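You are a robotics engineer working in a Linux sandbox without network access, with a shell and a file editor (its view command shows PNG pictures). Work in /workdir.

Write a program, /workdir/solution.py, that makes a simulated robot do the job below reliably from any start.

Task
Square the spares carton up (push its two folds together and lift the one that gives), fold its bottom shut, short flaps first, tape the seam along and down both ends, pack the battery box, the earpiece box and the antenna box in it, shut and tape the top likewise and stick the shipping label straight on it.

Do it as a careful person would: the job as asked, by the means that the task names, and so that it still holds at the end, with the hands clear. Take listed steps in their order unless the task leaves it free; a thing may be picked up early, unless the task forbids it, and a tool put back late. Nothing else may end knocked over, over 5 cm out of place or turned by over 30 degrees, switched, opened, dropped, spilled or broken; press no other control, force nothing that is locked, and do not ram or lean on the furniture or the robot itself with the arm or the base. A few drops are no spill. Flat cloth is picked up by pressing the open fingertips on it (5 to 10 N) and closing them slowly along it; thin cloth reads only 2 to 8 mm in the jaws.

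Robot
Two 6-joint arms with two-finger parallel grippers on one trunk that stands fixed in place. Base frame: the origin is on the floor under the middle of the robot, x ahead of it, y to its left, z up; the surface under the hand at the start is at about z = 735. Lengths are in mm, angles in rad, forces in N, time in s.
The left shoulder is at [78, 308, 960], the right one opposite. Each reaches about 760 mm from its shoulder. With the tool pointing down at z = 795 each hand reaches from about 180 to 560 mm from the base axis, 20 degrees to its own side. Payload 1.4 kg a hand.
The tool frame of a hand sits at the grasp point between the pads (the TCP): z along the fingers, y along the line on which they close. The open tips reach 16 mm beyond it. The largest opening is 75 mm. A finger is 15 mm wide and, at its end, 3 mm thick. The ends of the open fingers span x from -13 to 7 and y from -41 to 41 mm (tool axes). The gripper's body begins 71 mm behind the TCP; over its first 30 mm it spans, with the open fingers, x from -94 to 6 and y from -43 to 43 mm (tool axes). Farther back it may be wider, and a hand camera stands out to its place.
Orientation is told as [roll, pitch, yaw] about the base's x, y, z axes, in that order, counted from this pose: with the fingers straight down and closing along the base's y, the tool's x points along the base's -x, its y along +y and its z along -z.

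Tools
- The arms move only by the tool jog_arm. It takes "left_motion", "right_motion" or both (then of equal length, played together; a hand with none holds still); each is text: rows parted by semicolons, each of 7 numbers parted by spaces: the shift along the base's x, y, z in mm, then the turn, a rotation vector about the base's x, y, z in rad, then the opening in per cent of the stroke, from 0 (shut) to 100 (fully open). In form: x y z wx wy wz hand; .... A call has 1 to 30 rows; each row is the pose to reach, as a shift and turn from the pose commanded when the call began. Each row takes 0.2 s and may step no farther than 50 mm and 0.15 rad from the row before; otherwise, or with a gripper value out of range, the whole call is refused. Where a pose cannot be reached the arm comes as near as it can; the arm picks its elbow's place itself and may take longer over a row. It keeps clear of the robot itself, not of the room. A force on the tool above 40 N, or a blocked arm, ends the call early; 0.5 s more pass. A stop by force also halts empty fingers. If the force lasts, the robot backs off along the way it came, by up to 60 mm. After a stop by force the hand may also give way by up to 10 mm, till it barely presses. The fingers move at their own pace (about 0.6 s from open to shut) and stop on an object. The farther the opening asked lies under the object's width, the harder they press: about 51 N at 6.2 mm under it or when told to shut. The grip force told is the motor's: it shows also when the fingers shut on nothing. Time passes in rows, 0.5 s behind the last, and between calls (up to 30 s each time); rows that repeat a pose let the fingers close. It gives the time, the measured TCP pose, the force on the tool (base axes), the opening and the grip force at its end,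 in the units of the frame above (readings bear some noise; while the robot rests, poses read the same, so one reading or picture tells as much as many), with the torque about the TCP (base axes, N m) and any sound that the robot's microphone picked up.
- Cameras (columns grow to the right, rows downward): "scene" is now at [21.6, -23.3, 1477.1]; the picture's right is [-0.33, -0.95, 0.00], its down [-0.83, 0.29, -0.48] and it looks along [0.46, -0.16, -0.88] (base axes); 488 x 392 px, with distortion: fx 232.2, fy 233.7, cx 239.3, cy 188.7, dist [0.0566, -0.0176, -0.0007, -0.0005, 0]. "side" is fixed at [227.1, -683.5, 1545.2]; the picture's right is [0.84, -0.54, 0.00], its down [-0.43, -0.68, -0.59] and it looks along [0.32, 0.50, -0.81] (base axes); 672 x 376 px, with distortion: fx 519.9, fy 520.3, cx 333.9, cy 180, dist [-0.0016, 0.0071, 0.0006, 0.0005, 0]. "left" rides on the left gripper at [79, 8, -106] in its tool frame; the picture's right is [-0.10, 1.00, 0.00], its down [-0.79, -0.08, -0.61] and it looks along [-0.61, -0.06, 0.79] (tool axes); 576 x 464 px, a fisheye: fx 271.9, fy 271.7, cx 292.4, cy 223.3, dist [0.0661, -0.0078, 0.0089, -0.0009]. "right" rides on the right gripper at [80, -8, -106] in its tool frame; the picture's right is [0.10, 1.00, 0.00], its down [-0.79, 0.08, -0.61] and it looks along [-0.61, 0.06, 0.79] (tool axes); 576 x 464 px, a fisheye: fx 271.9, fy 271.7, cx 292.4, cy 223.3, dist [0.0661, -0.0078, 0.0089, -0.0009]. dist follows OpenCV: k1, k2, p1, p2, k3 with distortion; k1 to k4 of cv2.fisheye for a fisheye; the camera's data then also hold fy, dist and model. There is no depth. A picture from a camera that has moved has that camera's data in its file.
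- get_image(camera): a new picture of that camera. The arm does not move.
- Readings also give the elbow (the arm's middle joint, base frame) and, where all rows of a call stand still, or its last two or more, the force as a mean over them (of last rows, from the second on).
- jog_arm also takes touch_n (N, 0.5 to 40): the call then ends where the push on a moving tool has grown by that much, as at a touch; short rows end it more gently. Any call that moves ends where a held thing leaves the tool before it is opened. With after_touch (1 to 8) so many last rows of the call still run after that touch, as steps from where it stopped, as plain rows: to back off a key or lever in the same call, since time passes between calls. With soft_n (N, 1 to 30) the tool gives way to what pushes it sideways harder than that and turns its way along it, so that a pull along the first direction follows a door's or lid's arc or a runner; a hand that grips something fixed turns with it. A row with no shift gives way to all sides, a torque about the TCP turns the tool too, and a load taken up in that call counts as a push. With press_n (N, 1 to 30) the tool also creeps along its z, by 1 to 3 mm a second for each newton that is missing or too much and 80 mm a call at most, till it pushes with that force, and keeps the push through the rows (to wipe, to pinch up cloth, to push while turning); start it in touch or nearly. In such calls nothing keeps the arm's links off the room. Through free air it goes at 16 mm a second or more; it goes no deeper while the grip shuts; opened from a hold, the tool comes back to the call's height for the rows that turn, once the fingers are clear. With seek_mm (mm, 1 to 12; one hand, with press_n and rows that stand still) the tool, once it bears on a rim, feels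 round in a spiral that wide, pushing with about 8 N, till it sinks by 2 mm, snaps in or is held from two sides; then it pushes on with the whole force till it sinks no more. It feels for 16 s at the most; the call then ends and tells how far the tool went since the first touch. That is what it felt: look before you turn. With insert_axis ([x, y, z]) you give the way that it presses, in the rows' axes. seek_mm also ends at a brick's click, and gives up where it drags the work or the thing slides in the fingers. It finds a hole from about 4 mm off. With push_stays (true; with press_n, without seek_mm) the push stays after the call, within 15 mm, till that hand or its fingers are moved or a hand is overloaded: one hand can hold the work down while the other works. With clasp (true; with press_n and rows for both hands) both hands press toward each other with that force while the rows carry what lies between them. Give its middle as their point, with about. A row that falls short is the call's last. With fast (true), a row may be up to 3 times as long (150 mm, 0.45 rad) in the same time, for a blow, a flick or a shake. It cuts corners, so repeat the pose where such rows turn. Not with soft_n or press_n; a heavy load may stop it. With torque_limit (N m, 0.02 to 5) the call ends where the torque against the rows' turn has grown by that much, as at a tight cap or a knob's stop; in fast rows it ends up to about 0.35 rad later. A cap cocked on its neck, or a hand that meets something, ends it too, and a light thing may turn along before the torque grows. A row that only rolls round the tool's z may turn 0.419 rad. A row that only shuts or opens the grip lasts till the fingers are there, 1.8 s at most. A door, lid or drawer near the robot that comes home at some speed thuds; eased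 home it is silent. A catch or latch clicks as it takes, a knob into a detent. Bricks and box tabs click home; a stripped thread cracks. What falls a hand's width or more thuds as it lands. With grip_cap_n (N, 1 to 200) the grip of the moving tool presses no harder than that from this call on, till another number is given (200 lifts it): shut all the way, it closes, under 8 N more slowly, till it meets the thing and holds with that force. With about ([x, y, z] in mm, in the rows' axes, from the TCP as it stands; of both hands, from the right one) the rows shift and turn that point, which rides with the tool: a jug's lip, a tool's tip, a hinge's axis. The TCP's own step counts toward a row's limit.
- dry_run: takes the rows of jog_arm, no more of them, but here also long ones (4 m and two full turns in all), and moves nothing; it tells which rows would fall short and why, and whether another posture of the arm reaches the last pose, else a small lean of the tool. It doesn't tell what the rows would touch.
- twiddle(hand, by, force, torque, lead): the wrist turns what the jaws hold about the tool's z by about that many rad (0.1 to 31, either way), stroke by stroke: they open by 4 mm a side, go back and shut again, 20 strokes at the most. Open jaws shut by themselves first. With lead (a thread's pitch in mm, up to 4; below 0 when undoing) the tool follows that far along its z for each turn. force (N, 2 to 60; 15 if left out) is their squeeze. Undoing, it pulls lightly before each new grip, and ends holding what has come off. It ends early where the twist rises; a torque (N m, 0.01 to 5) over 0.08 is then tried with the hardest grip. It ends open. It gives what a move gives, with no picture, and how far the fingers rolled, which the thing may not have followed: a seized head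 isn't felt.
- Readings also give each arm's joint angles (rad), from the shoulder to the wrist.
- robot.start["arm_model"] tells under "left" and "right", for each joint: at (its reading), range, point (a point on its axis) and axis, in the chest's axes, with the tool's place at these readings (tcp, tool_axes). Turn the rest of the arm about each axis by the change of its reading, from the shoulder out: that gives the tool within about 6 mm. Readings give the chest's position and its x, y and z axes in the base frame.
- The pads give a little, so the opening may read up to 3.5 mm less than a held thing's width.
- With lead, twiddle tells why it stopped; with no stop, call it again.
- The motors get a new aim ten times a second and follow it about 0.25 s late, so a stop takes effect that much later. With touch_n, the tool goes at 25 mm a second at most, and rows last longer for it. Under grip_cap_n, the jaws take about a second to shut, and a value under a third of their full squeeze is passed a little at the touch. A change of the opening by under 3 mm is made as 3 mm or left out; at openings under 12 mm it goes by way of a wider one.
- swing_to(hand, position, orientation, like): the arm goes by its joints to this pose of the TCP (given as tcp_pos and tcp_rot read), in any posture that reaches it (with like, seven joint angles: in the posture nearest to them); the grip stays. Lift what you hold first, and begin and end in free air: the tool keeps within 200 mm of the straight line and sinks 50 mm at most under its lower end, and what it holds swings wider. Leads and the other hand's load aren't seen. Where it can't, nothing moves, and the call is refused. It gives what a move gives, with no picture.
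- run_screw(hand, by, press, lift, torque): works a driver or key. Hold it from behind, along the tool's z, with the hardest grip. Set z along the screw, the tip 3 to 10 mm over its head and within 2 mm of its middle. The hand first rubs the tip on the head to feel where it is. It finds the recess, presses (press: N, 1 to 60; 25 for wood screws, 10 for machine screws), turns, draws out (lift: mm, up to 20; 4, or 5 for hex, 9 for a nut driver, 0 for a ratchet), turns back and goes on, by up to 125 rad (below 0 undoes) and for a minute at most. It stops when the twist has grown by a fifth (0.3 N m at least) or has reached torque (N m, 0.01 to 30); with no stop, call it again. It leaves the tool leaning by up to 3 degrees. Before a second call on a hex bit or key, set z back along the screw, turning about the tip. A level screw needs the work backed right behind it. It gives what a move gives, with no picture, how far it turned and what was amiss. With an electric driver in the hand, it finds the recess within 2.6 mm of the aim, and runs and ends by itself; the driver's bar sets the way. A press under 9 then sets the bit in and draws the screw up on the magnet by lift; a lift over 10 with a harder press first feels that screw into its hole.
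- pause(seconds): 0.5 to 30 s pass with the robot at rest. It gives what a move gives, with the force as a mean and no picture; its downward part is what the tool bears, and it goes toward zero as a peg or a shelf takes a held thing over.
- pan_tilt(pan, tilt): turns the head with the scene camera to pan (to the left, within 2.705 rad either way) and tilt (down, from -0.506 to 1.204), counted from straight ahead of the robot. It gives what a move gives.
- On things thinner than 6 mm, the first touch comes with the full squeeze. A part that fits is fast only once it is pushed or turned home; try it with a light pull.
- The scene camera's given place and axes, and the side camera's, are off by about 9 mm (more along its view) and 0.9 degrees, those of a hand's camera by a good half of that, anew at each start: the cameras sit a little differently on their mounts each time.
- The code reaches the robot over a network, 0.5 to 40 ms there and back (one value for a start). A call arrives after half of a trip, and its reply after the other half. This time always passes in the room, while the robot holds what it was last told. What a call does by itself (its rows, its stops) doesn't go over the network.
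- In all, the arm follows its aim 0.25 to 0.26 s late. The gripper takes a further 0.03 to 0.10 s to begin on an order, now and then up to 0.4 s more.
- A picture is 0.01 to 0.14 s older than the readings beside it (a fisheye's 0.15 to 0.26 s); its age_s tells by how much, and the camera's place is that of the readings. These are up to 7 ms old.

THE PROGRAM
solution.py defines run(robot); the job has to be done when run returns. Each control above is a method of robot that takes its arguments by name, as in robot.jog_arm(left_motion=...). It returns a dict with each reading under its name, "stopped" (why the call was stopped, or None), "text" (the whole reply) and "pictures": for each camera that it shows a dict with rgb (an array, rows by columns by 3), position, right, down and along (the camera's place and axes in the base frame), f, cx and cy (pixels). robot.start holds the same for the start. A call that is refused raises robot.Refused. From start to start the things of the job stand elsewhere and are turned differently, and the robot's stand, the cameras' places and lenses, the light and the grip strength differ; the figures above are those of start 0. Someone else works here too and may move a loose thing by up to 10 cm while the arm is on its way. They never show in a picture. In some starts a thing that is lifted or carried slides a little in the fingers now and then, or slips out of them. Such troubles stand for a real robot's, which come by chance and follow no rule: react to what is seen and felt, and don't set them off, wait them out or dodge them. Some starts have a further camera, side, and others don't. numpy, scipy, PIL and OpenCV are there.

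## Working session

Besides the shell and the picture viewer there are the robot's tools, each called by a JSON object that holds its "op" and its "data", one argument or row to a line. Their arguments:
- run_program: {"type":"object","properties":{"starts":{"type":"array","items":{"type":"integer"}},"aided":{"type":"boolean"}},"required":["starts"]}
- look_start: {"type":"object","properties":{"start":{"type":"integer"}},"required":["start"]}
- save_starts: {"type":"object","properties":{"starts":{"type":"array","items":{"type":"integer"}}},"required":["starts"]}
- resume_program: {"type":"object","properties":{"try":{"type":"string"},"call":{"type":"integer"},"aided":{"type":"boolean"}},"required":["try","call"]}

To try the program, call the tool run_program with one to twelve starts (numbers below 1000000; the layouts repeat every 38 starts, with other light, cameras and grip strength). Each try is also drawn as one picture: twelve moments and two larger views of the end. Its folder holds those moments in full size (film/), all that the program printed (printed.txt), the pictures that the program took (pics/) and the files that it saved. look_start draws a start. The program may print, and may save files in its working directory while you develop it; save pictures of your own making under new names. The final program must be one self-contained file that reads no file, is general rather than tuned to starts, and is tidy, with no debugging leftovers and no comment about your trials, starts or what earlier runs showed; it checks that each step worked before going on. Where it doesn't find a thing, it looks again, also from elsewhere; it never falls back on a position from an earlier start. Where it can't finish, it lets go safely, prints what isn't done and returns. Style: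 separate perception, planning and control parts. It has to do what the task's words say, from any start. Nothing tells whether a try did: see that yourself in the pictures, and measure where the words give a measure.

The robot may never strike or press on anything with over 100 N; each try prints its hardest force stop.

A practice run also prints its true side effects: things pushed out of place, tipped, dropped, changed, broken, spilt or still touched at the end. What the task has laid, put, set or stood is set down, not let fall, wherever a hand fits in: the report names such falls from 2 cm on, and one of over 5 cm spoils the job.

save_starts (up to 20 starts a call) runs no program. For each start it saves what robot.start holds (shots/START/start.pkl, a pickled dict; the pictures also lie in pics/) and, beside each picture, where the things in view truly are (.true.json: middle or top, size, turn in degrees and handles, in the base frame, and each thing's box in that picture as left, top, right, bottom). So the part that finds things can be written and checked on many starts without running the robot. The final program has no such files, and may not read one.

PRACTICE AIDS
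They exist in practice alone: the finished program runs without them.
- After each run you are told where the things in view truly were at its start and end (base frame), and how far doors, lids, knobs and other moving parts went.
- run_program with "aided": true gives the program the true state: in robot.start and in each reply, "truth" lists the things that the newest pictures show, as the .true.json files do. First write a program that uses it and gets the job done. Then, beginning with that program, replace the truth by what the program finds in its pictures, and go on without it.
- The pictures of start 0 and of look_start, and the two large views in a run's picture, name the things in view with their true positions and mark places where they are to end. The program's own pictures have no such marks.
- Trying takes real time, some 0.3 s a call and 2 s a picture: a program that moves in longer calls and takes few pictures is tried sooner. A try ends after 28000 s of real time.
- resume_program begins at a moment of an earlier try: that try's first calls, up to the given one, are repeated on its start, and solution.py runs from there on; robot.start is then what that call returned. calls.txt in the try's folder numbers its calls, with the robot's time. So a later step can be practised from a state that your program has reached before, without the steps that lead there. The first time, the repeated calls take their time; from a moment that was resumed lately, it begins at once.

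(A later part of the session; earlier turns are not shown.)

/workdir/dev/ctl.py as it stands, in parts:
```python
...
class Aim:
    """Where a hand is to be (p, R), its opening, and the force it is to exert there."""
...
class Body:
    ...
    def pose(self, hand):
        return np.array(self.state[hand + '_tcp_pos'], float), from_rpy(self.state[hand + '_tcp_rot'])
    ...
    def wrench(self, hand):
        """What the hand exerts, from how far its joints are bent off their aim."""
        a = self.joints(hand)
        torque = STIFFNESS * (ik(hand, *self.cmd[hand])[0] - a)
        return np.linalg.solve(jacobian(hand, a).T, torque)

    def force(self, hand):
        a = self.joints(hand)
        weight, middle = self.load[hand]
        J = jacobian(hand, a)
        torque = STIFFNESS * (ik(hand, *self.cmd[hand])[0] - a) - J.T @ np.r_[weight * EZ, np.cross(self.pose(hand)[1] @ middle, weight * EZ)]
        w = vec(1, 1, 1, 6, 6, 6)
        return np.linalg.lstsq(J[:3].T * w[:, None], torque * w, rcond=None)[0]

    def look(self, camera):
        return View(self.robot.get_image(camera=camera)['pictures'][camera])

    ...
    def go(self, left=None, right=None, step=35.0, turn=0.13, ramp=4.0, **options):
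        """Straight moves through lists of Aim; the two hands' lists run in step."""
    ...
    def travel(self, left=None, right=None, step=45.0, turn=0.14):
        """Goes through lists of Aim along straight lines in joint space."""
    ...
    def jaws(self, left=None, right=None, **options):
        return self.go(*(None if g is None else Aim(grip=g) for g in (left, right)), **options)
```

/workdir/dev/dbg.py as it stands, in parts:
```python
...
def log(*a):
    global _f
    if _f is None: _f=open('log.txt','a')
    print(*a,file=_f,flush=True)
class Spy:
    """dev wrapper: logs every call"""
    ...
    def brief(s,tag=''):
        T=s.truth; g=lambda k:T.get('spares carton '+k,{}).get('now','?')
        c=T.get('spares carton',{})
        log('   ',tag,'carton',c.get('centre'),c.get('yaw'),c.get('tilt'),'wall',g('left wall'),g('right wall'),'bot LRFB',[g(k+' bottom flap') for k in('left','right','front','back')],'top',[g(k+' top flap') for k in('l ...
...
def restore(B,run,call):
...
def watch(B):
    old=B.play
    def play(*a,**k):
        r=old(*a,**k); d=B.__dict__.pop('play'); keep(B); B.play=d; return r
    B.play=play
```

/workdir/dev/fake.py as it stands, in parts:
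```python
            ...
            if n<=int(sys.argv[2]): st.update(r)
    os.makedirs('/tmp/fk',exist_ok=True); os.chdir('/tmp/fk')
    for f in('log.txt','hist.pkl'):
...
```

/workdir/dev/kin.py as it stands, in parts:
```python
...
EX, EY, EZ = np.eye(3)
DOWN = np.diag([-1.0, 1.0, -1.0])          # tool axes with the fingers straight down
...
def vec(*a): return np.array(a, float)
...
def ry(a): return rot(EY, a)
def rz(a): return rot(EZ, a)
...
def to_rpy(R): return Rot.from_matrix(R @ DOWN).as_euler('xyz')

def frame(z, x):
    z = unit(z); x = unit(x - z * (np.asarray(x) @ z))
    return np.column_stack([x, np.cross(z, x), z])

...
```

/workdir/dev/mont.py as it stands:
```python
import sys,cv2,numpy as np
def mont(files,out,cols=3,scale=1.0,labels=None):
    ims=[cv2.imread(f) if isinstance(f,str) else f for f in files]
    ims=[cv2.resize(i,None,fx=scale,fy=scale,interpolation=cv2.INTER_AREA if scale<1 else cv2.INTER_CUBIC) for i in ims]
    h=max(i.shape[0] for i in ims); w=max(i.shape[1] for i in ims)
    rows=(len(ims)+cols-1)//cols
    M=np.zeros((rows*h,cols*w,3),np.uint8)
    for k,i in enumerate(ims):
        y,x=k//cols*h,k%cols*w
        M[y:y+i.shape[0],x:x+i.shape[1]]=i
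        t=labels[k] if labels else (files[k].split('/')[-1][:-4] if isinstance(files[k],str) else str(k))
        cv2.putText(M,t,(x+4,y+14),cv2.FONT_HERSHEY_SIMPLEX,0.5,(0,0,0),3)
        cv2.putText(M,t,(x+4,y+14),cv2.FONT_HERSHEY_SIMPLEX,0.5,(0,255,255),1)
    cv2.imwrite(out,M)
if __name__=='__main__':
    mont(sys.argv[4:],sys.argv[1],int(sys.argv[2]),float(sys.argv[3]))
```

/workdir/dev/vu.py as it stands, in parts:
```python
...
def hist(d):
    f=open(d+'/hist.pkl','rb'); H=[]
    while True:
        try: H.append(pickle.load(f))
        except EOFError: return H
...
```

{"op": "run_program", "data": {
  "starts": [14],
  "aided": true
}}

```text
start 14: the program ran to its end; ended at 15 s after 17 calls; force stops 0; side effects: ship carton is still touched; ship carton right is still touched; ship carton left is still touched; picture: runs/012_start14/film.png
truly, at the start (base frame, mm): spares carton middle [450.0, -95.0, 737.0], turned -90.0 degrees; battery box middle [361.0, 78.0, 749.0], turned -26.0 degrees; spares carton inside top [405.0, -95.0, 823.0], turned -90.0 degrees; earpiece box middle [301.0, 179.0, 751.0], turned 46.0 degrees; antenna box middle [401.0, 253.0, 748.0], turned -83.0 degrees; shipping label middle [600.0, 150.0, 810.0], turned -90.0 degrees; spares carton front bottom flap middle [356.0, -95.0, 737.0], turned to 0.0 degrees (shut 90.0, open 0.0); spares carton left bottom flap middle [360.0, -60.0, 744.0], turned to 0.0 degrees (shut 90.0, open 0.0); spares carton back bottom flap middle [356.0, -265.0, 747.0], turned to 0.0 degrees (shut 90.0, open 0.0); spares carton left wall middle [450.0, -60.0, 744.0], turned to 2.0 degrees (shut 90.0, open 0.0); spares carton right bottom flap middle [360.0, -300.0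, 740.0], turned to -0.0 degrees (shut 90.0, open 0.0); spares carton back wall middle [450.0, -265.0, 747.0], turned to 178.0 degrees (shut 90.0, open 0.0); spares carton right wall middle [450.0, -300.0, 740.0], turned to 2.0 degrees (shut 90.0, open 0.0); label feeder middle [626.0, 150.0, 772.0], turned -90.0 degrees; spares carton left top flap middle [540.0, -60.0, 744.0], turned to 0.0 degrees (shut 90.0, open 0.0); spares carton front top flap middle [544.0, -95.0, 737.0], turned to 0.0 degrees (shut 90.0, open 0.0)
truly, at the end (base frame, mm): spares carton middle [450.0, -96.0, 737.0], turned -90.0 degrees; battery box middle [361.0, 78.0, 749.0], turned -26.0 degrees; spares carton inside top [405.0, -97.0, 824.0], turned -90.0 degrees; earpiece box middle [301.0, 179.0, 751.0], turned 46.0 degrees; antenna box middle [401.0, 253.0, 748.0], turned -83.0 degrees; shipping label middle [600.0, 150.0, 810.0], turned -90.0 degrees; spares carton right wall middle [450.0, -302.0, 740.0], turned to 2.0 degrees (shut 90.0, open 0.0); spares carton left wall middle [449.0, -61.0, 744.0], turned to 2.0 degrees (shut 90.0, open 0.0); spares carton left bottom flap middle [360.0, -62.0, 744.0], turned to 0.0 degrees (shut 90.0, open 0.0); spares carton right bottom flap middle [360.0, -302.0, 740.0], turned to -0.0 degrees (shut 90.0, open 0.0); red tape gun middle [464.0, -516.0, 764.0], turned 10.0 degrees; spares carton back wall middle [450.0, -266.0, 747.0], turned to 178.0 degrees (shut 90.0, open 0.0); spares carton left top flap middle [539.0, -61.0, 744.0], turned to 0.0 degrees (shut 90.0, open 0.0); spares carton back bottom flap middle [356.0, -267.0, 747.0], turned to 0.0 degrees (shut 90.0, open 0.0); spares carton front bottom flap middle [356.0, -97.0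, 737.0], turned to 0.0 degrees (shut 90.0, open 0.0); spares carton back top flap middle [544.0, -266.0, 747.0], turned to 0.0 degrees (shut 90.0, open 0.0)
truly, parts that move: spares carton front bottom flap turns from 90 (shut) to 0 (open) degrees: 0 at the start, 0 to 0 on the way, 0 at the end; spares carton left bottom flap turns from 90 (shut) to 0 (open) degrees: 0 at the start, 0 to 0 on the way, 0 at the end; spares carton back bottom flap turns from 90 (shut) to 0 (open) degrees: 0 at the start, 0 to 0 on the way, 0 at the end; spares carton left wall turns from 90 (shut) to 0 (open) degrees: 2 at the start, 2 to 2 on the way, 2 at the end; spares carton right bottom flap turns from 90 (shut) to 0 (open) degrees: -0 at the start, -0 to -0 on the way, -0 at the end; spares carton back wall turns from 90 (shut) to 0 (open) degrees: 178 at the start, 178 to 178 on the way, 178 at the end; spares carton right wall turns from 90 (shut) to 0 (open) degrees: 2 at the start, 2 to 2 on the way, 2 at the end; spares carton left top flap turns from 90 (shut) to 0 (open) degrees: 0 at the start, 0 to 0 on the way, 0 at the end
```

```bash
cd /workdir; d=$(ls -d runs/* | tail -1); cut -c1-150 $d/log.txt; python3 dev/mont.py v/a.png 2 1 $(ls $d/pics/*.png | tail -n 2)
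```

```text
#1 t1   L [372 228 950] F[0 1 0] w0.0 R [ 304 -138  982] F[0 1 0] w0.0  
#2 t4   L [446  46 843] F[-5  3  0] w0.0 R [ 446 -402  841] F[-6  3  1] w0.0  
#3 t5   L [443  47 751] F[0 1 4] w0.0 R [ 446 -405  753] F[-1 -1  5] w0.0  
#4 pic side
#5 pic scene
#6 t6   L [444  27 752] F[-2  3  2] w0.0 R [ 448 -395  754] F[ 2 -4  2] w0.0  
#7 t7   L [444  26 752] F[-3  5  0] w0.0 R [ 446 -393  754] F[ 2 -5  1] w0.0  
    5 carton [450.0, -97.0, 737.0] -90.0 0 wall 2.0 2.0 bot LRFB [0.0, -0.0, 0.0, 0.0] top [0.0, -0.0, 0.0, 0.0]
[ 0.2 -4.  -1.4] [ 0.4  5.6 -3.1]
#8 t8   L [443  25 752] F[-2  6  2] w0.0 R [ 446 -392  754] F[ 1 -8  2] w0.0  
    8 carton [450.0, -97.0, 737.0] -90.0 0 wall 2.0 2.0 bot LRFB [0.0, -0.0, 0.0, 0.0] top [0.0, -0.0, 0.0, 0.0]
[ 0.2 -6.8 -1.3] [ 0.3  8.4 -2.8]
#9 t9   L [443  24 752] F[-1 11  0] w0.0 R [ 445 -391  753] F[-6 -9  4] w0.0  
    11 carton [450.0, -97.0, 737.0] -90.0 0 wall 2.0 2.0 bot LRFB [0.0, -0.0, 0.0, 0.0] top [0.0, -0.0, 0.0, 0.0]
[ 0.1 -9.7 -1.3] [ 0.4 11.3 -2.6]
#10 t10   L [443  23 752] F[-1 12  2] w0.0 R [ 444 -390  753] F[ -4 -10   5] w0.0  
    14 carton [450.0, -97.0, 737.0] -90.0 0 wall 2.0 2.0 bot LRFB [0.0, -0.0, 0.0, 0.0] top [0.0, -0.0, 0.0, 0.0]
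[  0.1 -12.5  -1.2] [ 0.4 14.1 -2.7]
#11 t11   L [443  22 754] F[ 6 12  2] w0.0 R [ 444 -389  753] F[ -4 -15   4] w0.0  
    17 carton [450.0, -96.0, 737.0] -90.0 0 wall 2.0 2.0 bot LRFB [0.0, -0.0, 0.0, 0.0] top [0.0, -0.0, 0.0, 0.0]
[  0.1 -15.5  -1.5] [ 0.3 17.  -2.6]
#12 t12   L [443  21 753] F[ 2 15  2] w0.0 R [ 444 -388  754] F[  3 -22   2] w0.0  
    20 carton [450.0, -96.0, 737.0] -90.0 0 wall 2.0 2.0 bot LRFB [0.0, -0.0, 0.0, 0.0] top [0.0, -0.0, 0.0, 0.0]
[  0.1 -18.4  -1.3] [ 0.3 19.9 -2.7]
#13 t13   L [442  20 754] F[-2 22  5] w0.0 R [ 443 -386  753] F[ -4 -21   3] w0.0  
    24 carton [450.0, -96.0, 737.0] -90.0 0 wall 2.0 2.0 bot LRFB [0.0, -0.0, 0.0, 0.0] top [0.0, -0.0, 0.0, 0.0]
[  0.1 -22.2  -1.3] [ 0.3 23.7 -2.4]
#14 t14   L [442  18 755] F[ 0 26  0] w0.0 R [ 443 -385  753] F[  0 -25   1] w0.0  
    28 carton [450.0, -96.0, 737.0] -90.0 0 wall 2.0 2.0 bot LRFB [0.0, -0.0, 0.0, 0.0] top [0.0, -0.0, 0.0, 0.0]
[ -0.2 -26.1  -1.4] [ 0.3 27.6 -2.6]
#15 t15   L [442  17 755] F[-5 31 -1] w0.0 R [ 443 -384  753] F[  1 -30   1] w0.0  
    32 carton [450.0, -96.0, 737.0] -90.0 0 wall 2.0 2.0 bot LRFB [0.0, -0.0, 0.0, 0.0] top [0.0, -0.0, 0.0, 0.0]
[ -0.2 -30.   -1.4] [ 0.5 31.4 -2.7]
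#16 pic side
#17 pic scene
```

View /workdir/v/a.png

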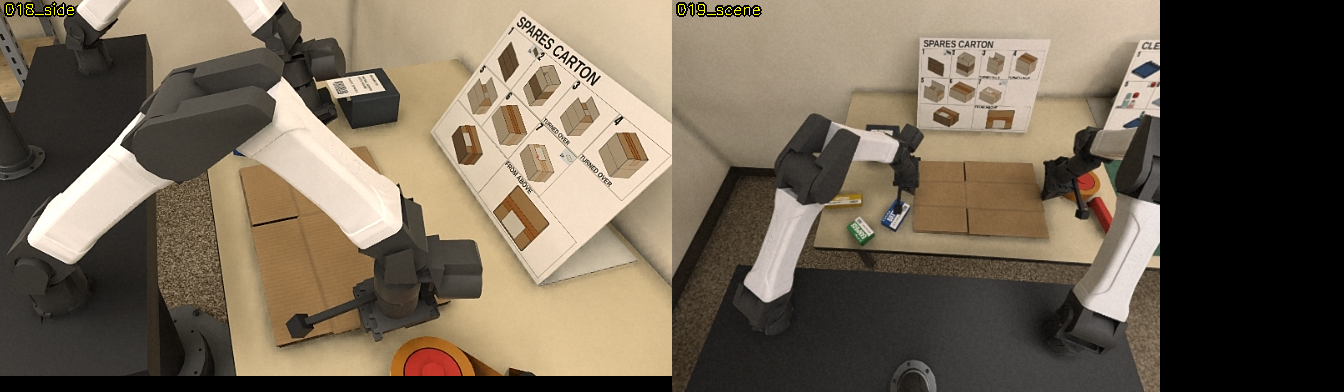

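```bash
cd /workdir; cat > solution.py <<'E'
import sys
sys.path.insert(0,'/workdir/dev')
from dbg import *
from ctl import *
def run(robot):
    robot=Spy(robot); B=Body(robot); restore(B,'012',12); watch(B)
    u=vec(0,-1,0)
    p=B.aim['right'].p
    for h in (6,10,15,22,30,45,60):
        B.go(right=Aim(p+EZ*h-u*(170-np.sqrt(170**2-h*h)),push=-20*u),step=4)
        robot.brief(h); log(B.force('left'),B.force('right'))
        if robot.truth['spares carton left wall']['now']>30 or np.linalg.norm(B.pose('left')[0]-B.pose('right')[0])<380: break
    B.look('side');B.look('scene')
E
```

```text
(no output)
```

{"op": "resume_program", "data": {
  "try": "012_start14",
  "call": 12,
  "aided": true
}}

```text
start 14: the program ran to its end; ended at 20 s after 9 calls; force stops 0; side effects: ship carton is still touched; ship carton right is still touched; ship carton left is still touched; picture: runs/013_start14/film.png
truly, at the start (base frame, mm): spares carton middle [450.0, -95.0, 737.0], turned -90.0 degrees; battery box middle [361.0, 78.0, 749.0], turned -26.0 degrees; spares carton inside top [405.0, -95.0, 823.0], turned -90.0 degrees; earpiece box middle [301.0, 179.0, 751.0], turned 46.0 degrees; antenna box middle [401.0, 253.0, 748.0], turned -83.0 degrees; shipping label middle [600.0, 150.0, 810.0], turned -90.0 degrees; spares carton front bottom flap middle [356.0, -95.0, 737.0], turned to 0.0 degrees (shut 90.0, open 0.0); spares carton left bottom flap middle [360.0, -60.0, 744.0], turned to 0.0 degrees (shut 90.0, open 0.0); spares carton back bottom flap middle [356.0, -265.0, 747.0], turned to 0.0 degrees (shut 90.0, open 0.0); spares carton left wall middle [450.0, -60.0, 744.0], turned to 2.0 degrees (shut 90.0, open 0.0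); spares carton right bottom flap middle [360.0, -300.0, 740.0], turned to -0.0 degrees (shut 90.0, open 0.0); spares carton back wall middle [450.0, -265.0, 747.0], turned to 178.0 degrees (shut 90.0, open 0.0); spares carton right wall middle [450.0, -300.0, 740.0], turned to 2.0 degrees (shut 90.0, open 0.0); label feeder middle [626.0, 150.0, 772.0], turned -90.0 degrees; spares carton left top flap middle [540.0, -60.0, 744.0], turned to 0.0 degrees (shut 90.0, open 0.0); spares carton front top flap middle [544.0, -95.0, 737.0], turned to 0.0 degrees (shut 90.0, open 0.0)
truly, at the end (base frame, mm): spares carton middle [451.0, -95.0, 755.0], turned -89.0 degrees; battery box middle [361.0, 78.0, 749.0], turned -26.0 degrees; spares carton inside top [406.0, -83.0, 840.0], turned -89.0 degrees; earpiece box middle [301.0, 179.0, 751.0], turned 46.0 degrees; antenna box middle [401.0, 253.0, 748.0], turned -83.0 degrees; shipping label middle [600.0, 150.0, 810.0], turned -90.0 degrees; spares carton left wall middle [450.0, -60.0, 756.0], turned to 2.0 degrees (shut 90.0, open 0.0); spares carton right wall middle [453.0, -298.0, 788.0], turned to 2.0 degrees (shut 90.0, open 0.0); spares carton left bottom flap middle [360.0, -61.0, 756.0], turned to 0.0 degrees (shut 90.0, open 0.0); spares carton right bottom flap middle [363.0, -299.0, 788.0], turned to -0.0 degrees (shut 90.0, open 0.0); spares carton back wall middle [452.0, -262.0, 790.0], turned to 178.0 degrees (shut 90.0, open 0.0); spares carton left top flap middle [540.0, -59.0, 756.0], turned to 0.0 degrees (shut 90.0, open 0.0); red tape gun middle [464.0, -516.0, 764.0], turned 10.0 degrees; spares carton front bottom flap middle [357.0, -96.0, 755.0], turned to 0.0 degrees (shut 90.0, open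 0.0); spares carton back bottom flap middle [358.0, -263.0, 790.0], turned to 0.0 degrees (shut 90.0, open 0.0); spares carton front top flap middle [544.0, -94.0, 755.0], turned to 0.0 degrees (shut 90.0, open 0.0)
truly, parts that move: spares carton front bottom flap turns from 90 (shut) to 0 (open) degrees: 0 at the start, 0 to 0 on the way, 0 at the end; spares carton left bottom flap turns from 90 (shut) to 0 (open) degrees: 0 at the start, 0 to 0 on the way, 0 at the end; spares carton back bottom flap turns from 90 (shut) to 0 (open) degrees: 0 at the start, 0 to 0 on the way, 0 at the end; spares carton left wall turns from 90 (shut) to 0 (open) degrees: 2 at the start, 2 to 2 on the way, 2 at the end; spares carton right bottom flap turns from 90 (shut) to 0 (open) degrees: -0 at the start, -0 to -0 on the way, -0 at the end; spares carton back wall turns from 90 (shut) to 0 (open) degrees: 178 at the start, 178 to 178 on the way, 178 at the end; spares carton right wall turns from 90 (shut) to 0 (open) degrees: 2 at the start, 2 to 2 on the way, 2 at the end; spares carton left top flap turns from 90 (shut) to 0 (open) degrees: 0 at the start, 0 to 0 on the way, 0 at the end
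```

```bash
cd /workdir; d=$(ls -d runs/* | tail -1); cut -c1-150 $d/log.txt; python3 dev/mont.py v/a.png 2 1 $(ls $d/pics/*.png | tail -n 2)
```

```text
restore err 0.3000000000000682
#13 t13   R [ 444 -388  755] F[  0 -20  -3] w0.0  
    6 carton [450.0, -96.0, 737.0] -90.0 0 wall 2.0 2.0 bot LRFB [0.0, -0.0, 0.0, 0.0] top [0.0, -0.0, 0.0, 0.0]
[  0.1 -18.5  -1.5] [-0.1 19.5  1.8]
#14 t14   R [ 444 -388  758] F[ -1 -19  -3] w0.0  
    10 carton [450.0, -96.0, 738.0] -90.0 1 wall 2.0 2.0 bot LRFB [0.0, -0.0, 0.0, 0.0] top [0.0, -0.0, 0.0, 0.0]
[  0.1 -18.5  -1.5] [-0.1 19.6  1.8]
#15 t15   R [ 444 -388  764] F[  0 -20  -1] w0.0  
    15 carton [449.0, -96.0, 740.0] -90.0 1 wall 2.0 2.0 bot LRFB [0.0, -0.0, 0.0, 0.0] top [0.0, -0.0, 0.0, 0.0]
[  0.1 -18.5  -1.5] [ 0.  19.6  1.6]
#16 t16   R [ 445 -387  772] F[  1 -18  -1] w0.0  
    22 carton [450.0, -96.0, 742.0] -90.0 2 wall 2.0 2.0 bot LRFB [0.0, -0.0, 0.0, 0.0] top [0.0, -0.0, 0.0, 0.0]
[  0.1 -18.5  -1.5] [ 0.1 19.6  1.1]
#17 t17   R [ 445 -386  781] F[  0 -20   0] w0.0  
    30 carton [450.0, -96.0, 745.0] -90.0 4 wall 2.0 2.0 bot LRFB [0.0, -0.0, 0.0, 0.0] top [0.0, -0.0, 0.0, 0.0]
[  0.1 -18.5  -1.5] [ 0.2 19.8  0.5]
#18 t18   R [ 445 -385  797] F[  0 -19   0] w0.0  
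    45 carton [450.0, -96.0, 749.0] -90.0 6 wall 2.0 2.0 bot LRFB [0.0, -0.0, 0.0, 0.0] top [0.0, -0.0, 0.0, 0.0]
[  0.1 -18.5  -1.5] [ 0.5 19.9 -0.4]
#19 t20   R [ 447 -382  815] F[  3 -21   1] w0.0  
    60 carton [451.0, -95.0, 755.0] -89.0 9 wall 2.0 2.0 bot LRFB [0.0, -0.0, 0.0, 0.0] top [0.0, -0.0, 0.0, 0.0]
[  0.1 -18.5  -1.5] [ 0.4 20.6 -1.5]
#20 pic side
#21 pic scene
```

View /workdir/v/a.png

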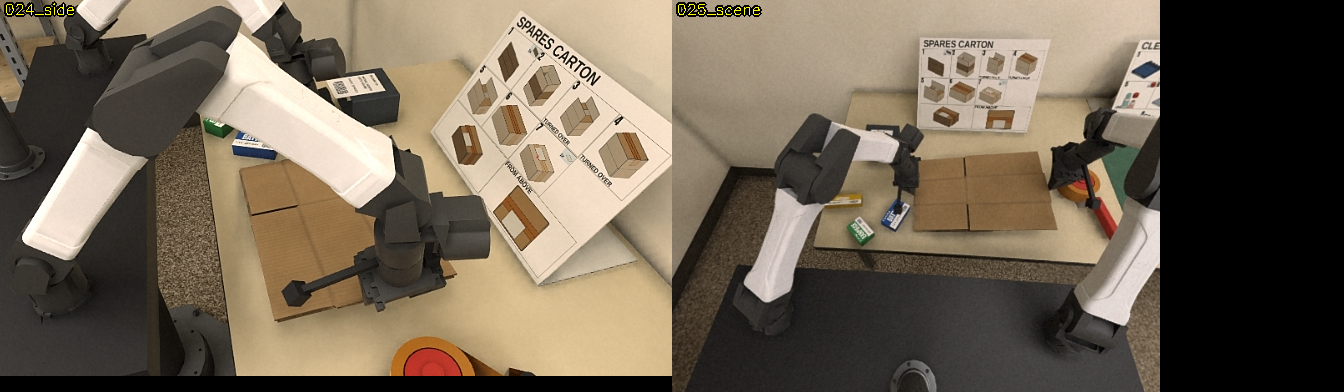

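```bash
cd /workdir; cat > solution.py <<'E'
import sys
sys.path.insert(0,'/workdir/dev')
from dbg import *
from ctl import *
def run(robot):
    robot=Spy(robot); B=Body(robot); watch(B)
    c=vec(450,-95,735); a=np.radians(-90); u=vec(np.cos(a),np.sin(a),0); v=np.cross(EZ,u)
    RL=frame(-EZ+0.0*v+0.7*u,-v); RR=frame(u*0.05+v*0.05-EZ,-v)
    A=c-120*u; C=c+290*u
    tip=lambda p,R,**k: Aim(p-16*R[:,2],R,**k)
    B.jaws(left=0,right=0)
    B.travel(left=tip(A-15*u+EZ*60,RL),right=tip(C+15*u+EZ*90,RR))
    B.go(left=tip(A-15*u+EZ*2,RL,push=-2*EZ),right=tip(C+15*u+EZ*2,RR,push=-2*EZ),step=25)
    B.go(left=tip(A-2*u+EZ*2,RL,push=2*u-2*EZ),right=tip(C+2*u+EZ*2,RR,push=-2*u-2*EZ),step=10)
    B.go(left=Aim(push=8*u-3*EZ),right=Aim(push=-8*u-2*EZ),ramp=2)
    B.look('left');B.look('right');B.look('scene')
    B.go(left=Aim(push=28*u-3*EZ),right=Aim(push=-28*u),ramp=2)
    robot.brief(); log(B.force('left'),B.force('right'))
    p=B.aim['right'].p
    for h in (3,6,10,15,22,30):
        B.go(right=Aim(p+EZ*h-u*(170-np.sqrt(170**2-h*h))),step=4)
        robot.brief(h); log(B.force('left'),B.force('right'))
        if robot.truth['spares carton left wall']['now']>30 or np.linalg.norm(B.pose('left')[0]-B.pose('right')[0])<380: break
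    B.look('left');B.look('right');B.look('scene')
E
python3 dev/fake.py 14 2>&1 | tail -1
```

```text
fake ok
```

{"op": "run_program", "data": {
  "starts": [14],
  "aided": true
}}

```text
start 14: the program ran to its end; ended at 16 s after 18 calls; force stops 0; side effects: ship carton is still touched; ship carton back is still touched; picture: runs/014_start14/film.png
truly, at the start (base frame, mm): spares carton middle [450.0, -95.0, 737.0], turned -90.0 degrees; battery box middle [361.0, 78.0, 749.0], turned -26.0 degrees; spares carton inside top [405.0, -95.0, 823.0], turned -90.0 degrees; earpiece box middle [301.0, 179.0, 751.0], turned 46.0 degrees; antenna box middle [401.0, 253.0, 748.0], turned -83.0 degrees; shipping label middle [600.0, 150.0, 810.0], turned -90.0 degrees; spares carton front bottom flap middle [356.0, -95.0, 737.0], turned to 0.0 degrees (shut 90.0, open 0.0); spares carton left bottom flap middle [360.0, -60.0, 744.0], turned to 0.0 degrees (shut 90.0, open 0.0); spares carton back bottom flap middle [356.0, -265.0, 747.0], turned to 0.0 degrees (shut 90.0, open 0.0); spares carton left wall middle [450.0, -60.0, 744.0], turned to 2.0 degrees (shut 90.0, open 0.0); spares carton right bottom flap middle [360.0, -300.0, 740.0], turned to -0.0 degrees (shut 90.0, open 0.0); spares carton back wall middle [450.0, -265.0, 747.0], turned to 178.0 degrees (shut 90.0, open 0.0); spares carton right wall middle [450.0, -300.0, 740.0], turned to 2.0 degrees (shut 90.0, open 0.0); label feeder middle [626.0, 150.0, 772.0], turned -90.0 degrees; spares carton left top flap middle [540.0, -60.0, 744.0], turned to 0.0 degrees (shut 90.0, open 0.0); spares carton front top flap middle [544.0, -95.0, 737.0], turned to 0.0 degrees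 (shut 90.0, open 0.0)
truly, at the end (base frame, mm): spares carton middle [449.0, -93.0, 737.0], turned -90.0 degrees; battery box middle [361.0, 78.0, 749.0], turned -26.0 degrees; spares carton inside top [404.0, -93.0, 823.0], turned -90.0 degrees; earpiece box middle [301.0, 179.0, 751.0], turned 46.0 degrees; antenna box middle [401.0, 253.0, 748.0], turned -83.0 degrees; shipping label middle [600.0, 150.0, 810.0], turned -90.0 degrees; spares carton right wall middle [450.0, -295.0, 760.0], turned to 15.6 degrees (shut 90.0, open 0.0); spares carton left wall middle [449.0, -54.0, 763.0], turned to 15.6 degrees (shut 90.0, open 0.0); spares carton back wall middle [450.0, -256.0, 786.0], turned to 164.4 degrees (shut 90.0, open 0.0); spares carton right bottom flap middle [360.0, -295.0, 760.0], turned to -0.0 degrees (shut 90.0, open 0.0); spares carton left bottom flap middle [359.0, -54.0, 763.0], turned to 0.0 degrees (shut 90.0, open 0.0); spares carton right top flap middle [540.0, -294.0, 760.0], turned to -0.0 degrees (shut 90.0, open 0.0); spares carton left top flap middle [539.0, -53.0, 763.0], turned to 0.0 degrees (shut 90.0, open 0.0); red tape gun middle [464.0, -516.0, 764.0], turned 10.0 degrees; spares carton back bottom flap middle [356.0, -257.0, 786.0], turned to 0.0 degrees (shut 90.0, open 0.0); spares carton back top flap middle [544.0, -256.0, 786.0], turned to 0.0 degrees (shut 90.0, open 0.0)
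truly, parts that move: spares carton front bottom flap turns from 90 (shut) to 0 (open) degrees: 0 at the start, 0 to 0 on the way, 0 at the end; spares carton left bottom flap turns from 90 (shut) to 0 (open) degrees: 0 at the start, 0 to 0 on the way, 0 at the end; spares carton back bottom flap turns from 90 (shut) to 0 (open) degrees: 0 at the start, 0 to 0 on the way, 0 at the end; spares carton left wall turns from 90 (shut) to 0 (open) degrees: 2 at the start, 2 to 15.6 on the way, 15.6 at the end; spares carton right bottom flap turns from 90 (shut) to 0 (open) degrees: -0 at the start, -0 to -0 on the way, -0 at the end; spares carton back wall turns from 90 (shut) to 0 (open) degrees: 178 at the start, 164.4 to 178 on the way, 164.4 at the end; spares carton right wall turns from 90 (shut) to 0 (open) degrees: 2 at the start, 2 to 15.6 on the way, 15.6 at the end; spares carton left top flap turns from 90 (shut) to 0 (open) degrees: 0 at the start, 0 to 0 on the way, 0 at the end
```

```bash
cd /workdir; d=$(ls -d runs/* | tail -1); cut -c1-110 $d/log.txt; python3 dev/mont.py v/a.png 3 1 $(ls $d/pics/*.png | tail -n 3)
```

```text
#1 t1   L [372 228 950] F[1 1 0] w0.0 R [ 304 -138  982] F[0 1 0] w0.0  
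#2 t4   L [450  51 811] F[-2  1  0] w0.0 R [ 448 -398  841] F[-1  0  0] w0.0  
#3 t5   L [448  52 750] F[4 0 1] w0.0 R [ 449 -399  751] F[-1 -1  2] w0.0  
#4 t6   L [447  35 749] F[-4  3  2] w0.0 R [ 449 -388  751] F[ 2 -4  1] w0.0  
#5 t7   L [447  34 750] F[-7  8  4] w0.0 R [ 448 -385  750] F[-6 -7  2] w0.0  
#6 pic left
#7 pic right
#8 pic scene
#9 t10   L [444  28 752] F[-8 27  4] w0.0 R [ 448 -378  752] F[ -3 -23   1] w0.0  
     carton [449.0, -92.0, 737.0] -89.0 0 wall 2.7 2.7 bot LRFB [0.0, -0.0, 0.0, 0.0] top [0.0, -0.0, 0.0, 0.0
[  0.3 -26.6  -2.5] [-0.1 26.2 -0.1]
#10 t11   R [ 449 -378  753] F[  2 -25  -1] w0.0  
    3 carton [449.0, -92.0, 737.0] -89.0 0 wall 2.9 2.9 bot LRFB [0.0, -0.0, 0.0, 0.0] top [0.0, -0.0, 0.0, 0.
[  0.4 -26.8  -2.7] [-0.2 26.3  0.9]
#11 t12   R [ 449 -377  757] F[ -1 -26   1] w0.0  
    6 carton [449.0, -92.0, 737.0] -89.0 0 wall 4.0 4.0 bot LRFB [0.0, -0.0, 0.0, 0.0] top [0.0, -0.0, 0.0, 0.
[  0.4 -26.8  -2.7] [-0.2 26.3  0.6]
#12 t13   R [ 448 -377  762] F[  0 -25   1] w0.0  
    10 carton [449.0, -92.0, 737.0] -90.0 0 wall 5.8 5.8 bot LRFB [0.0, -0.0, 0.0, 0.0] top [0.0, -0.0, 0.0, 0
[  0.4 -26.8  -2.7] [-0.1 26.2  0.1]
#13 t14   R [ 448 -376  770] F[  6 -28   1] w0.0  
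    15 carton [449.0, -92.0, 737.0] -89.0 0 wall 8.5 8.5 bot LRFB [0.0, -0.0, 0.0, 0.0] top [0.0, -0.0, 0.0, 0
[  0.4 -26.8  -2.7] [-0.1 26.  -1.2]
#14 t15   R [ 447 -375  778] F[  2 -24   1] w0.0  
    22 carton [449.0, -93.0, 737.0] -90.0 0 wall 11.2 11.2 bot LRFB [0.0, -0.0, 0.0, 0.0] top [0.0, -0.0, 0.0,
[  0.4 -26.7  -2.6] [ 0.  25.9 -1.6]
#15 t16   R [ 447 -372  789] F[ -1 -26   4] w0.0  
    30 carton [449.0, -93.0, 737.0] -90.0 0 wall 15.4 15.4 bot LRFB [0.0, -0.0, 0.0, 0.0] top [0.0, -0.0, 0.0,
[  0.4 -26.7  -2.6] [ 0.2 25.6 -3.3]
#16 pic left
#17 pic right
#18 pic scene
```

View /workdir/v/a.png

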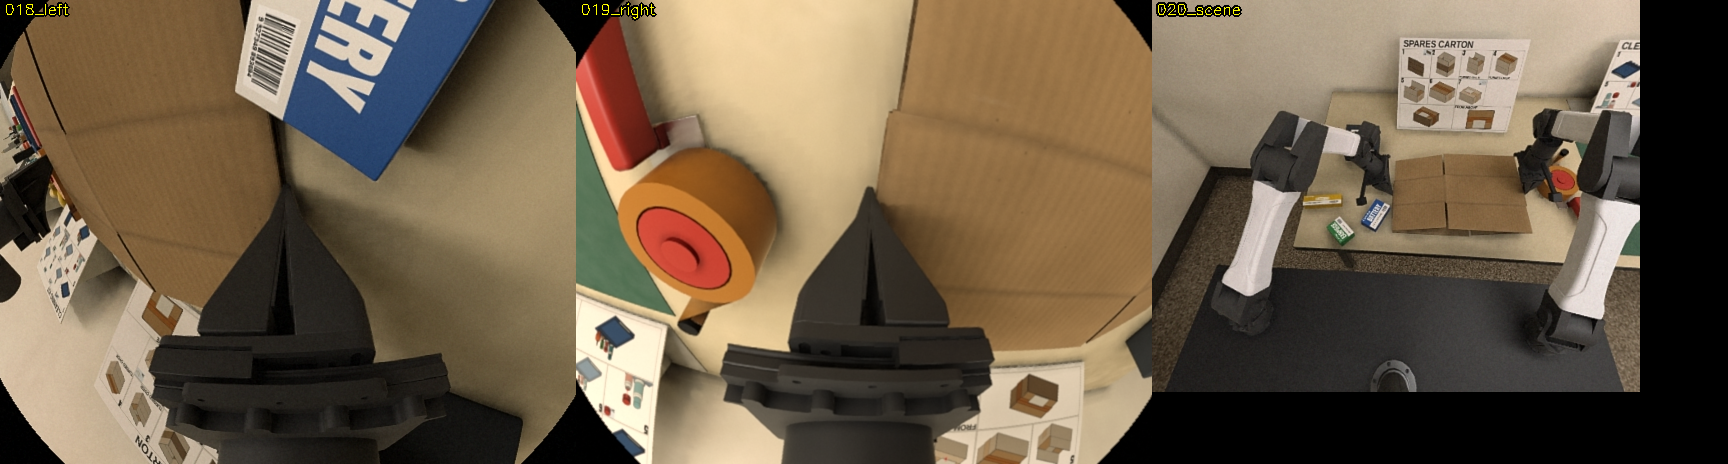

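```bash
cd /workdir; cat > solution.py <<'E'
import sys
sys.path.insert(0,'/workdir/dev')
from dbg import *
from ctl import *
def run(robot):
    robot=Spy(robot); B=Body(robot); restore(B,'014',15); watch(B)
    c=vec(450,-95,735); a=np.radians(-90); u=vec(np.cos(a),np.sin(a),0); v=np.cross(EZ,u)
    tip=lambda p,R,**k: Aim(p-16*R[:,2],R,**k)
    Bh=c+120*u
    R0=B.aim['right'].R
    def at(th,f,low,lean=0):
        t=np.radians(th)
        R=frame(-u*lean+v*(0.05+0.25*min(th,90)/90)-EZ,-v)
        B.go(left=Aim(push=f*u-3*EZ),right=tip(Bh+170*(np.cos(t)*u+np.sin(t)*EZ)+(4+low*0.3)*u-EZ*low,R,push=-f*u),step=10,ramp=3)
        robot.brief(th); log(B.force('left'),B.force('right'))
    for th,f,low,lean in((22,14,8,0),(32,8,10,0),(45,5,14,.1),(60,3,18,.2),(75,2,20,.3),(90,2,20,.3)): at(th,f,low,lean)
    B.look('side');B.look('scene')
    for th in (80,70,60,50,40): at(th,0,20,.3)
    B.look('side');B.look('scene')
E
python3 dev/fake.py 014 15 2>&1 | tail -1
```

```text
fake ok
```

{"op": "resume_program", "data": {
  "try": "014_start14",
  "call": 15,
  "aided": true
}}

```text
start 14: the program ran to its end; ended at 31 s after 15 calls; force stops 0; side effects: ship carton is still touched; ship carton right is still touched; picture: runs/015_start14/film.png
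truly, at the start (base frame, mm): spares carton middle [450.0, -95.0, 737.0], turned -90.0 degrees; battery box middle [361.0, 78.0, 749.0], turned -26.0 degrees; spares carton inside top [405.0, -95.0, 823.0], turned -90.0 degrees; earpiece box middle [301.0, 179.0, 751.0], turned 46.0 degrees; antenna box middle [401.0, 253.0, 748.0], turned -83.0 degrees; shipping label middle [600.0, 150.0, 810.0], turned -90.0 degrees; spares carton front bottom flap middle [356.0, -95.0, 737.0], turned to 0.0 degrees (shut 90.0, open 0.0); spares carton left bottom flap middle [360.0, -60.0, 744.0], turned to 0.0 degrees (shut 90.0, open 0.0); spares carton back bottom flap middle [356.0, -265.0, 747.0], turned to 0.0 degrees (shut 90.0, open 0.0); spares carton left wall middle [450.0, -60.0, 744.0], turned to 2.0 degrees (shut 90.0, open 0.0); spares carton right bottom flap middle [360.0, -300.0, 740.0], turned to -0.0 degrees (shut 90.0, open 0.0); spares carton back wall middle [450.0, -265.0, 747.0], turned to 178.0 degrees (shut 90.0, open 0.0); spares carton right wall middle [450.0, -300.0, 740.0], turned to 2.0 degrees (shut 90.0, open 0.0); label feeder middle [626.0, 150.0, 772.0], turned -90.0 degrees; spares carton left top flap middle [540.0, -60.0, 744.0], turned to 0.0 degrees (shut 90.0, open 0.0); spares carton front top flap middle [544.0, -95.0, 737.0], turned to 0.0 degrees (shut 90.0, open 0.0)
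truly, at the end (base frame, mm): spares carton middle [448.0, -93.0, 737.0], turned -90.0 degrees; battery box middle [361.0, 78.0, 749.0], turned -26.0 degrees; spares carton inside top [404.0, -93.0, 823.0], turned -90.0 degrees; earpiece box middle [301.0, 179.0, 751.0], turned 46.0 degrees; antenna box middle [401.0, 253.0, 748.0], turned -83.0 degrees; shipping label middle [600.0, 150.0, 810.0], turned -90.0 degrees; spares carton left wall middle [448.0, -40.0, 791.0], turned to 37.0 degrees (shut 90.0, open 0.0); spares carton right wall middle [448.0, -282.0, 788.0], turned to 37.0 degrees (shut 90.0, open 0.0); spares carton right bottom flap middle [358.0, -282.0, 788.0], turned to -0.0 degrees (shut 90.0, open 0.0); spares carton left bottom flap middle [358.0, -40.0, 791.0], turned to 0.0 degrees (shut 90.0, open 0.0); spares carton left top flap middle [538.0, -40.0, 791.0], turned to 0.0 degrees (shut 90.0, open 0.0); spares carton back wall middle [448.0, -229.0, 843.0], turned to 143.0 degrees (shut 90.0, open 0.0); spares carton right top flap middle [538.0, -282.0, 788.0], turned to -0.0 degrees (shut 90.0, open 0.0); spares carton back bottom flap middle [354.0, -229.0, 843.0], turned to 0.0 degrees (shut 90.0, open 0.0); spares carton back top flap middle [542.0, -229.0, 843.0], turned to 0.0 degrees (shut 90.0, open 0.0); spares carton front bottom flap middle [354.0, -93.0, 737.0], turned to 0.1 degrees (shut 90.0, open 0.0)
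truly, parts that move: spares carton front bottom flap turns from 90 (shut) to 0 (open) degrees: 0 at the start, 0 to 0.1 on the way, 0.1 at the end; spares carton left bottom flap turns from 90 (shut) to 0 (open) degrees: 0 at the start, 0 to 0 on the way, 0 at the end; spares carton back bottom flap turns from 90 (shut) to 0 (open) degrees: 0 at the start, 0 to 0 on the way, 0 at the end; spares carton left wall turns from 90 (shut) to 0 (open) degrees: 2 at the start, 2 to 88.2 on the way, 37 at the end; spares carton right bottom flap turns from 90 (shut) to 0 (open) degrees: -0 at the start, -0 to -0 on the way, -0 at the end; spares carton back wall turns from 90 (shut) to 0 (open) degrees: 178 at the start, 91.8 to 178 on the way, 143 at the end; spares carton right wall turns from 90 (shut) to 0 (open) degrees: 2 at the start, 2 to 88.2 on the way, 37 at the end; spares carton left top flap turns from 90 (shut) to 0 (open) degrees: 0 at the start, 0 to 0 on the way, 0 at the end
```

```bash
cd /workdir; d=$(ls -d runs/* | tail -1); cut -c1-90 $d/log.txt; python3 dev/mont.py v/a.png 2 0.8 $(ls $d/pics/*.png | tail -n 4)
```

```text
restore err 0.3999999999999986
#16 t18   L [446  32 751] F[ 3 12  2] w0.0 R [ 446 -373  807] F[  7 -12   1] w0.0  
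    22 carton [448.0, -93.0, 737.0] -90.0 0 wall 21.4 21.4 bot LRFB [0.0, -0.0, 0.0, 0.0] 
[  0.1 -12.9  -2.5] [ 0.5 13.8 -0.7]
#17 t19   L [447  33 750] F[-3  8  1] w0.0 R [ 446 -364  829] F[-2 -7  1] w0.0  
    32 carton [448.0, -93.0, 737.0] -90.0 0 wall 29.7 29.7 bot LRFB [0.0, -0.0, 0.1, 0.0] 
[ 0.2 -7.3 -2.5] [0.1 7.8 0.6]
#18 t20   L [447  34 750] F[-2  4  2] w0.0 R [ 446 -347  857] F[ 0 -5  2] w0.0  
    45 carton [448.0, -93.0, 737.0] -90.0 0 wall 40.8 40.7 bot LRFB [0.0, -0.0, 0.1, 0.0] 
[ 0.3 -4.6 -2.6] [ 0.3  5.5 -0.2]
#19 t22   L [447  35 749] F[-1  2  4] w0.0 R [ 447 -322  883] F[ 0 -6  2] w0.0  
    60 carton [449.0, -94.0, 737.0] -90.0 0 wall 53.2 53.2 bot LRFB [0.0, -0.0, 0.1, 0.0] 
[ 0.2 -2.5 -2.5] [ 0.6  5.1 -1.9]
#20 t23   L [447  35 750] F[ 6 -1  3] w0.0 R [ 446 -274  894] F[ 2 -2 -1] w0.0  
    75 carton [448.0, -94.0, 738.0] -90.0 0 wall 72.1 72.1 bot LRFB [0.0, -0.0, 0.1, 0.0] 
[ 0.3 -1.8 -2.7] [ 0.1  2.3 -0.2]
#21 t25   L [447  35 749] F[2 0 4] w0.0 R [ 445 -228  900] F[ 0 -2 -1] w0.0  
    90 carton [448.0, -94.0, 738.0] -90.0 1 wall 88.2 88.2 bot LRFB [0.0, -0.0, 0.1, 0.0] 
[ 0.3 -1.7 -2.7] [0.  1.6 0.1]
#22 pic side
#23 pic scene
#24 t26   L [448  37 749] F[ 1 -1  2] w0.0 R [ 446 -262  897] F[-2  0 -1] w0.0  
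    80 carton [447.0, -94.0, 739.0] -90.0 1 wall 76.1 76.1 bot LRFB [0.0, -0.0, 0.1, 0.0] 
[ 0.2 -0.  -2.8] [-0.1  0.7  0. ]
#25 t27   L [448  37 749] F[1 0 3] w0.0 R [ 446 -291  889] F[-6  0  0] w0.0  
    70 carton [447.0, -94.0, 740.0] -90.0 1 wall 65.8 65.8 bot LRFB [0.0, -0.0, 0.1, 0.0] 
[ 0.2  0.  -2.8] [-0.1  0.7  0.1]
#26 t28   L [448  37 749] F[ 1 -1  2] w0.0 R [ 447 -317  877] F[ 5 -1  0] w0.0  
    60 carton [448.0, -94.0, 739.0] -90.0 1 wall 56.1 56.1 bot LRFB [0.0, -0.0, 0.1, 0.0] 
[ 0.2  0.1 -2.7] [-0.   0.6  0.1]
#27 t30   L [448  37 749] F[2 1 3] w0.0 R [ 446 -339  861] F[2 0 0] w0.0  
    50 carton [448.0, -93.0, 737.0] -90.0 0 wall 47.4 47.4 bot LRFB [0.0, -0.0, 0.1, 0.0] 
[ 0.2  0.  -2.8] [-0.1  0.3  0. ]
#28 t31   L [448  37 749] F[1 1 2] w0.0 R [ 446 -360  839] F[-1  0  0] w0.0  
    40 carton [448.0, -93.0, 737.0] -90.0 0 wall 37.0 37.0 bot LRFB [0.0, -0.0, 0.1, 0.0] 
[ 0.2  0.  -2.8] [0.1 0.3 0.1]
#29 pic side
#30 pic scene
```

View /workdir/v/a.png

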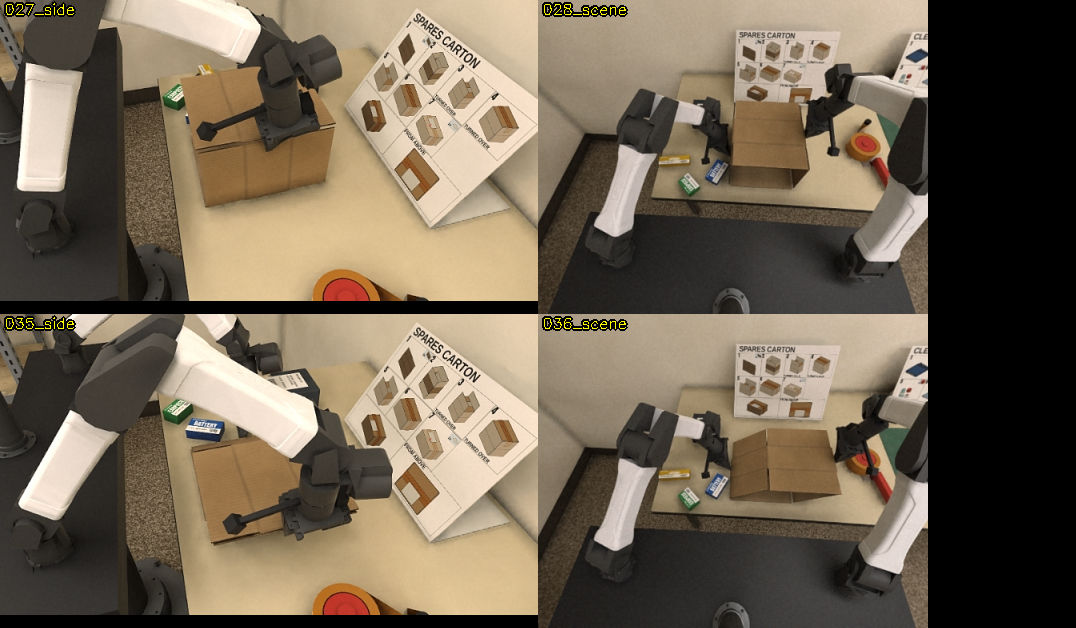

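```bash
cd /workdir
cat > solution.py <<'E'
import sys
sys.path.insert(0,'/workdir/dev')
from dbg import *
from ctl import *
def run(robot):
    robot=Spy(robot); B=Body(robot); watch(B)
    B.travel(right=Aim(vec(330,-520,930),ry(-0.5)@DOWN,60))
    B.look('right')
    T=robot.truth['red tape gun']; log(T)
    G=rz(np.radians(T['yaw'])); g0=vec(*T['centre'])
    b=np.radians(45)
    R=G@ry(-b)@DOWN; p=g0+G@vec(-54,-17,-4)
    B.travel(right=Aim(p+EZ*70,R))
    B.look('right')
    B.go(right=Aim(p),step=12)
    B.look('right')
    B.jaws(right=0)
    B.look('right')
    B.go(right=Aim(p+EZ*100),step=15)
    log('wrench',B.wrench('right'), robot.truth['red tape gun'],np.degrees(B.state['right_tcp_rot']),np.degrees(to_rpy(R)))
    B.look('right');B.look('side');B.look('scene')
    log(robot.truth['red tape gun'])
E
python3 - <<'E'
s=open('dev/fake.py').read()
s=s.replace("    os.makedirs('/tmp/fk'","""    st.setdefault('truth',[]).insert(0,{'name':'red tape gun','centre':[464,-516,764],'yaw':10,'tilt':0})
    os.makedirs('/tmp/fk'""")
open('dev/fake.py','w').write(s)
E
python3 dev/fake.py 14 2>&1 | tail -1
```

```text
fake ok
```

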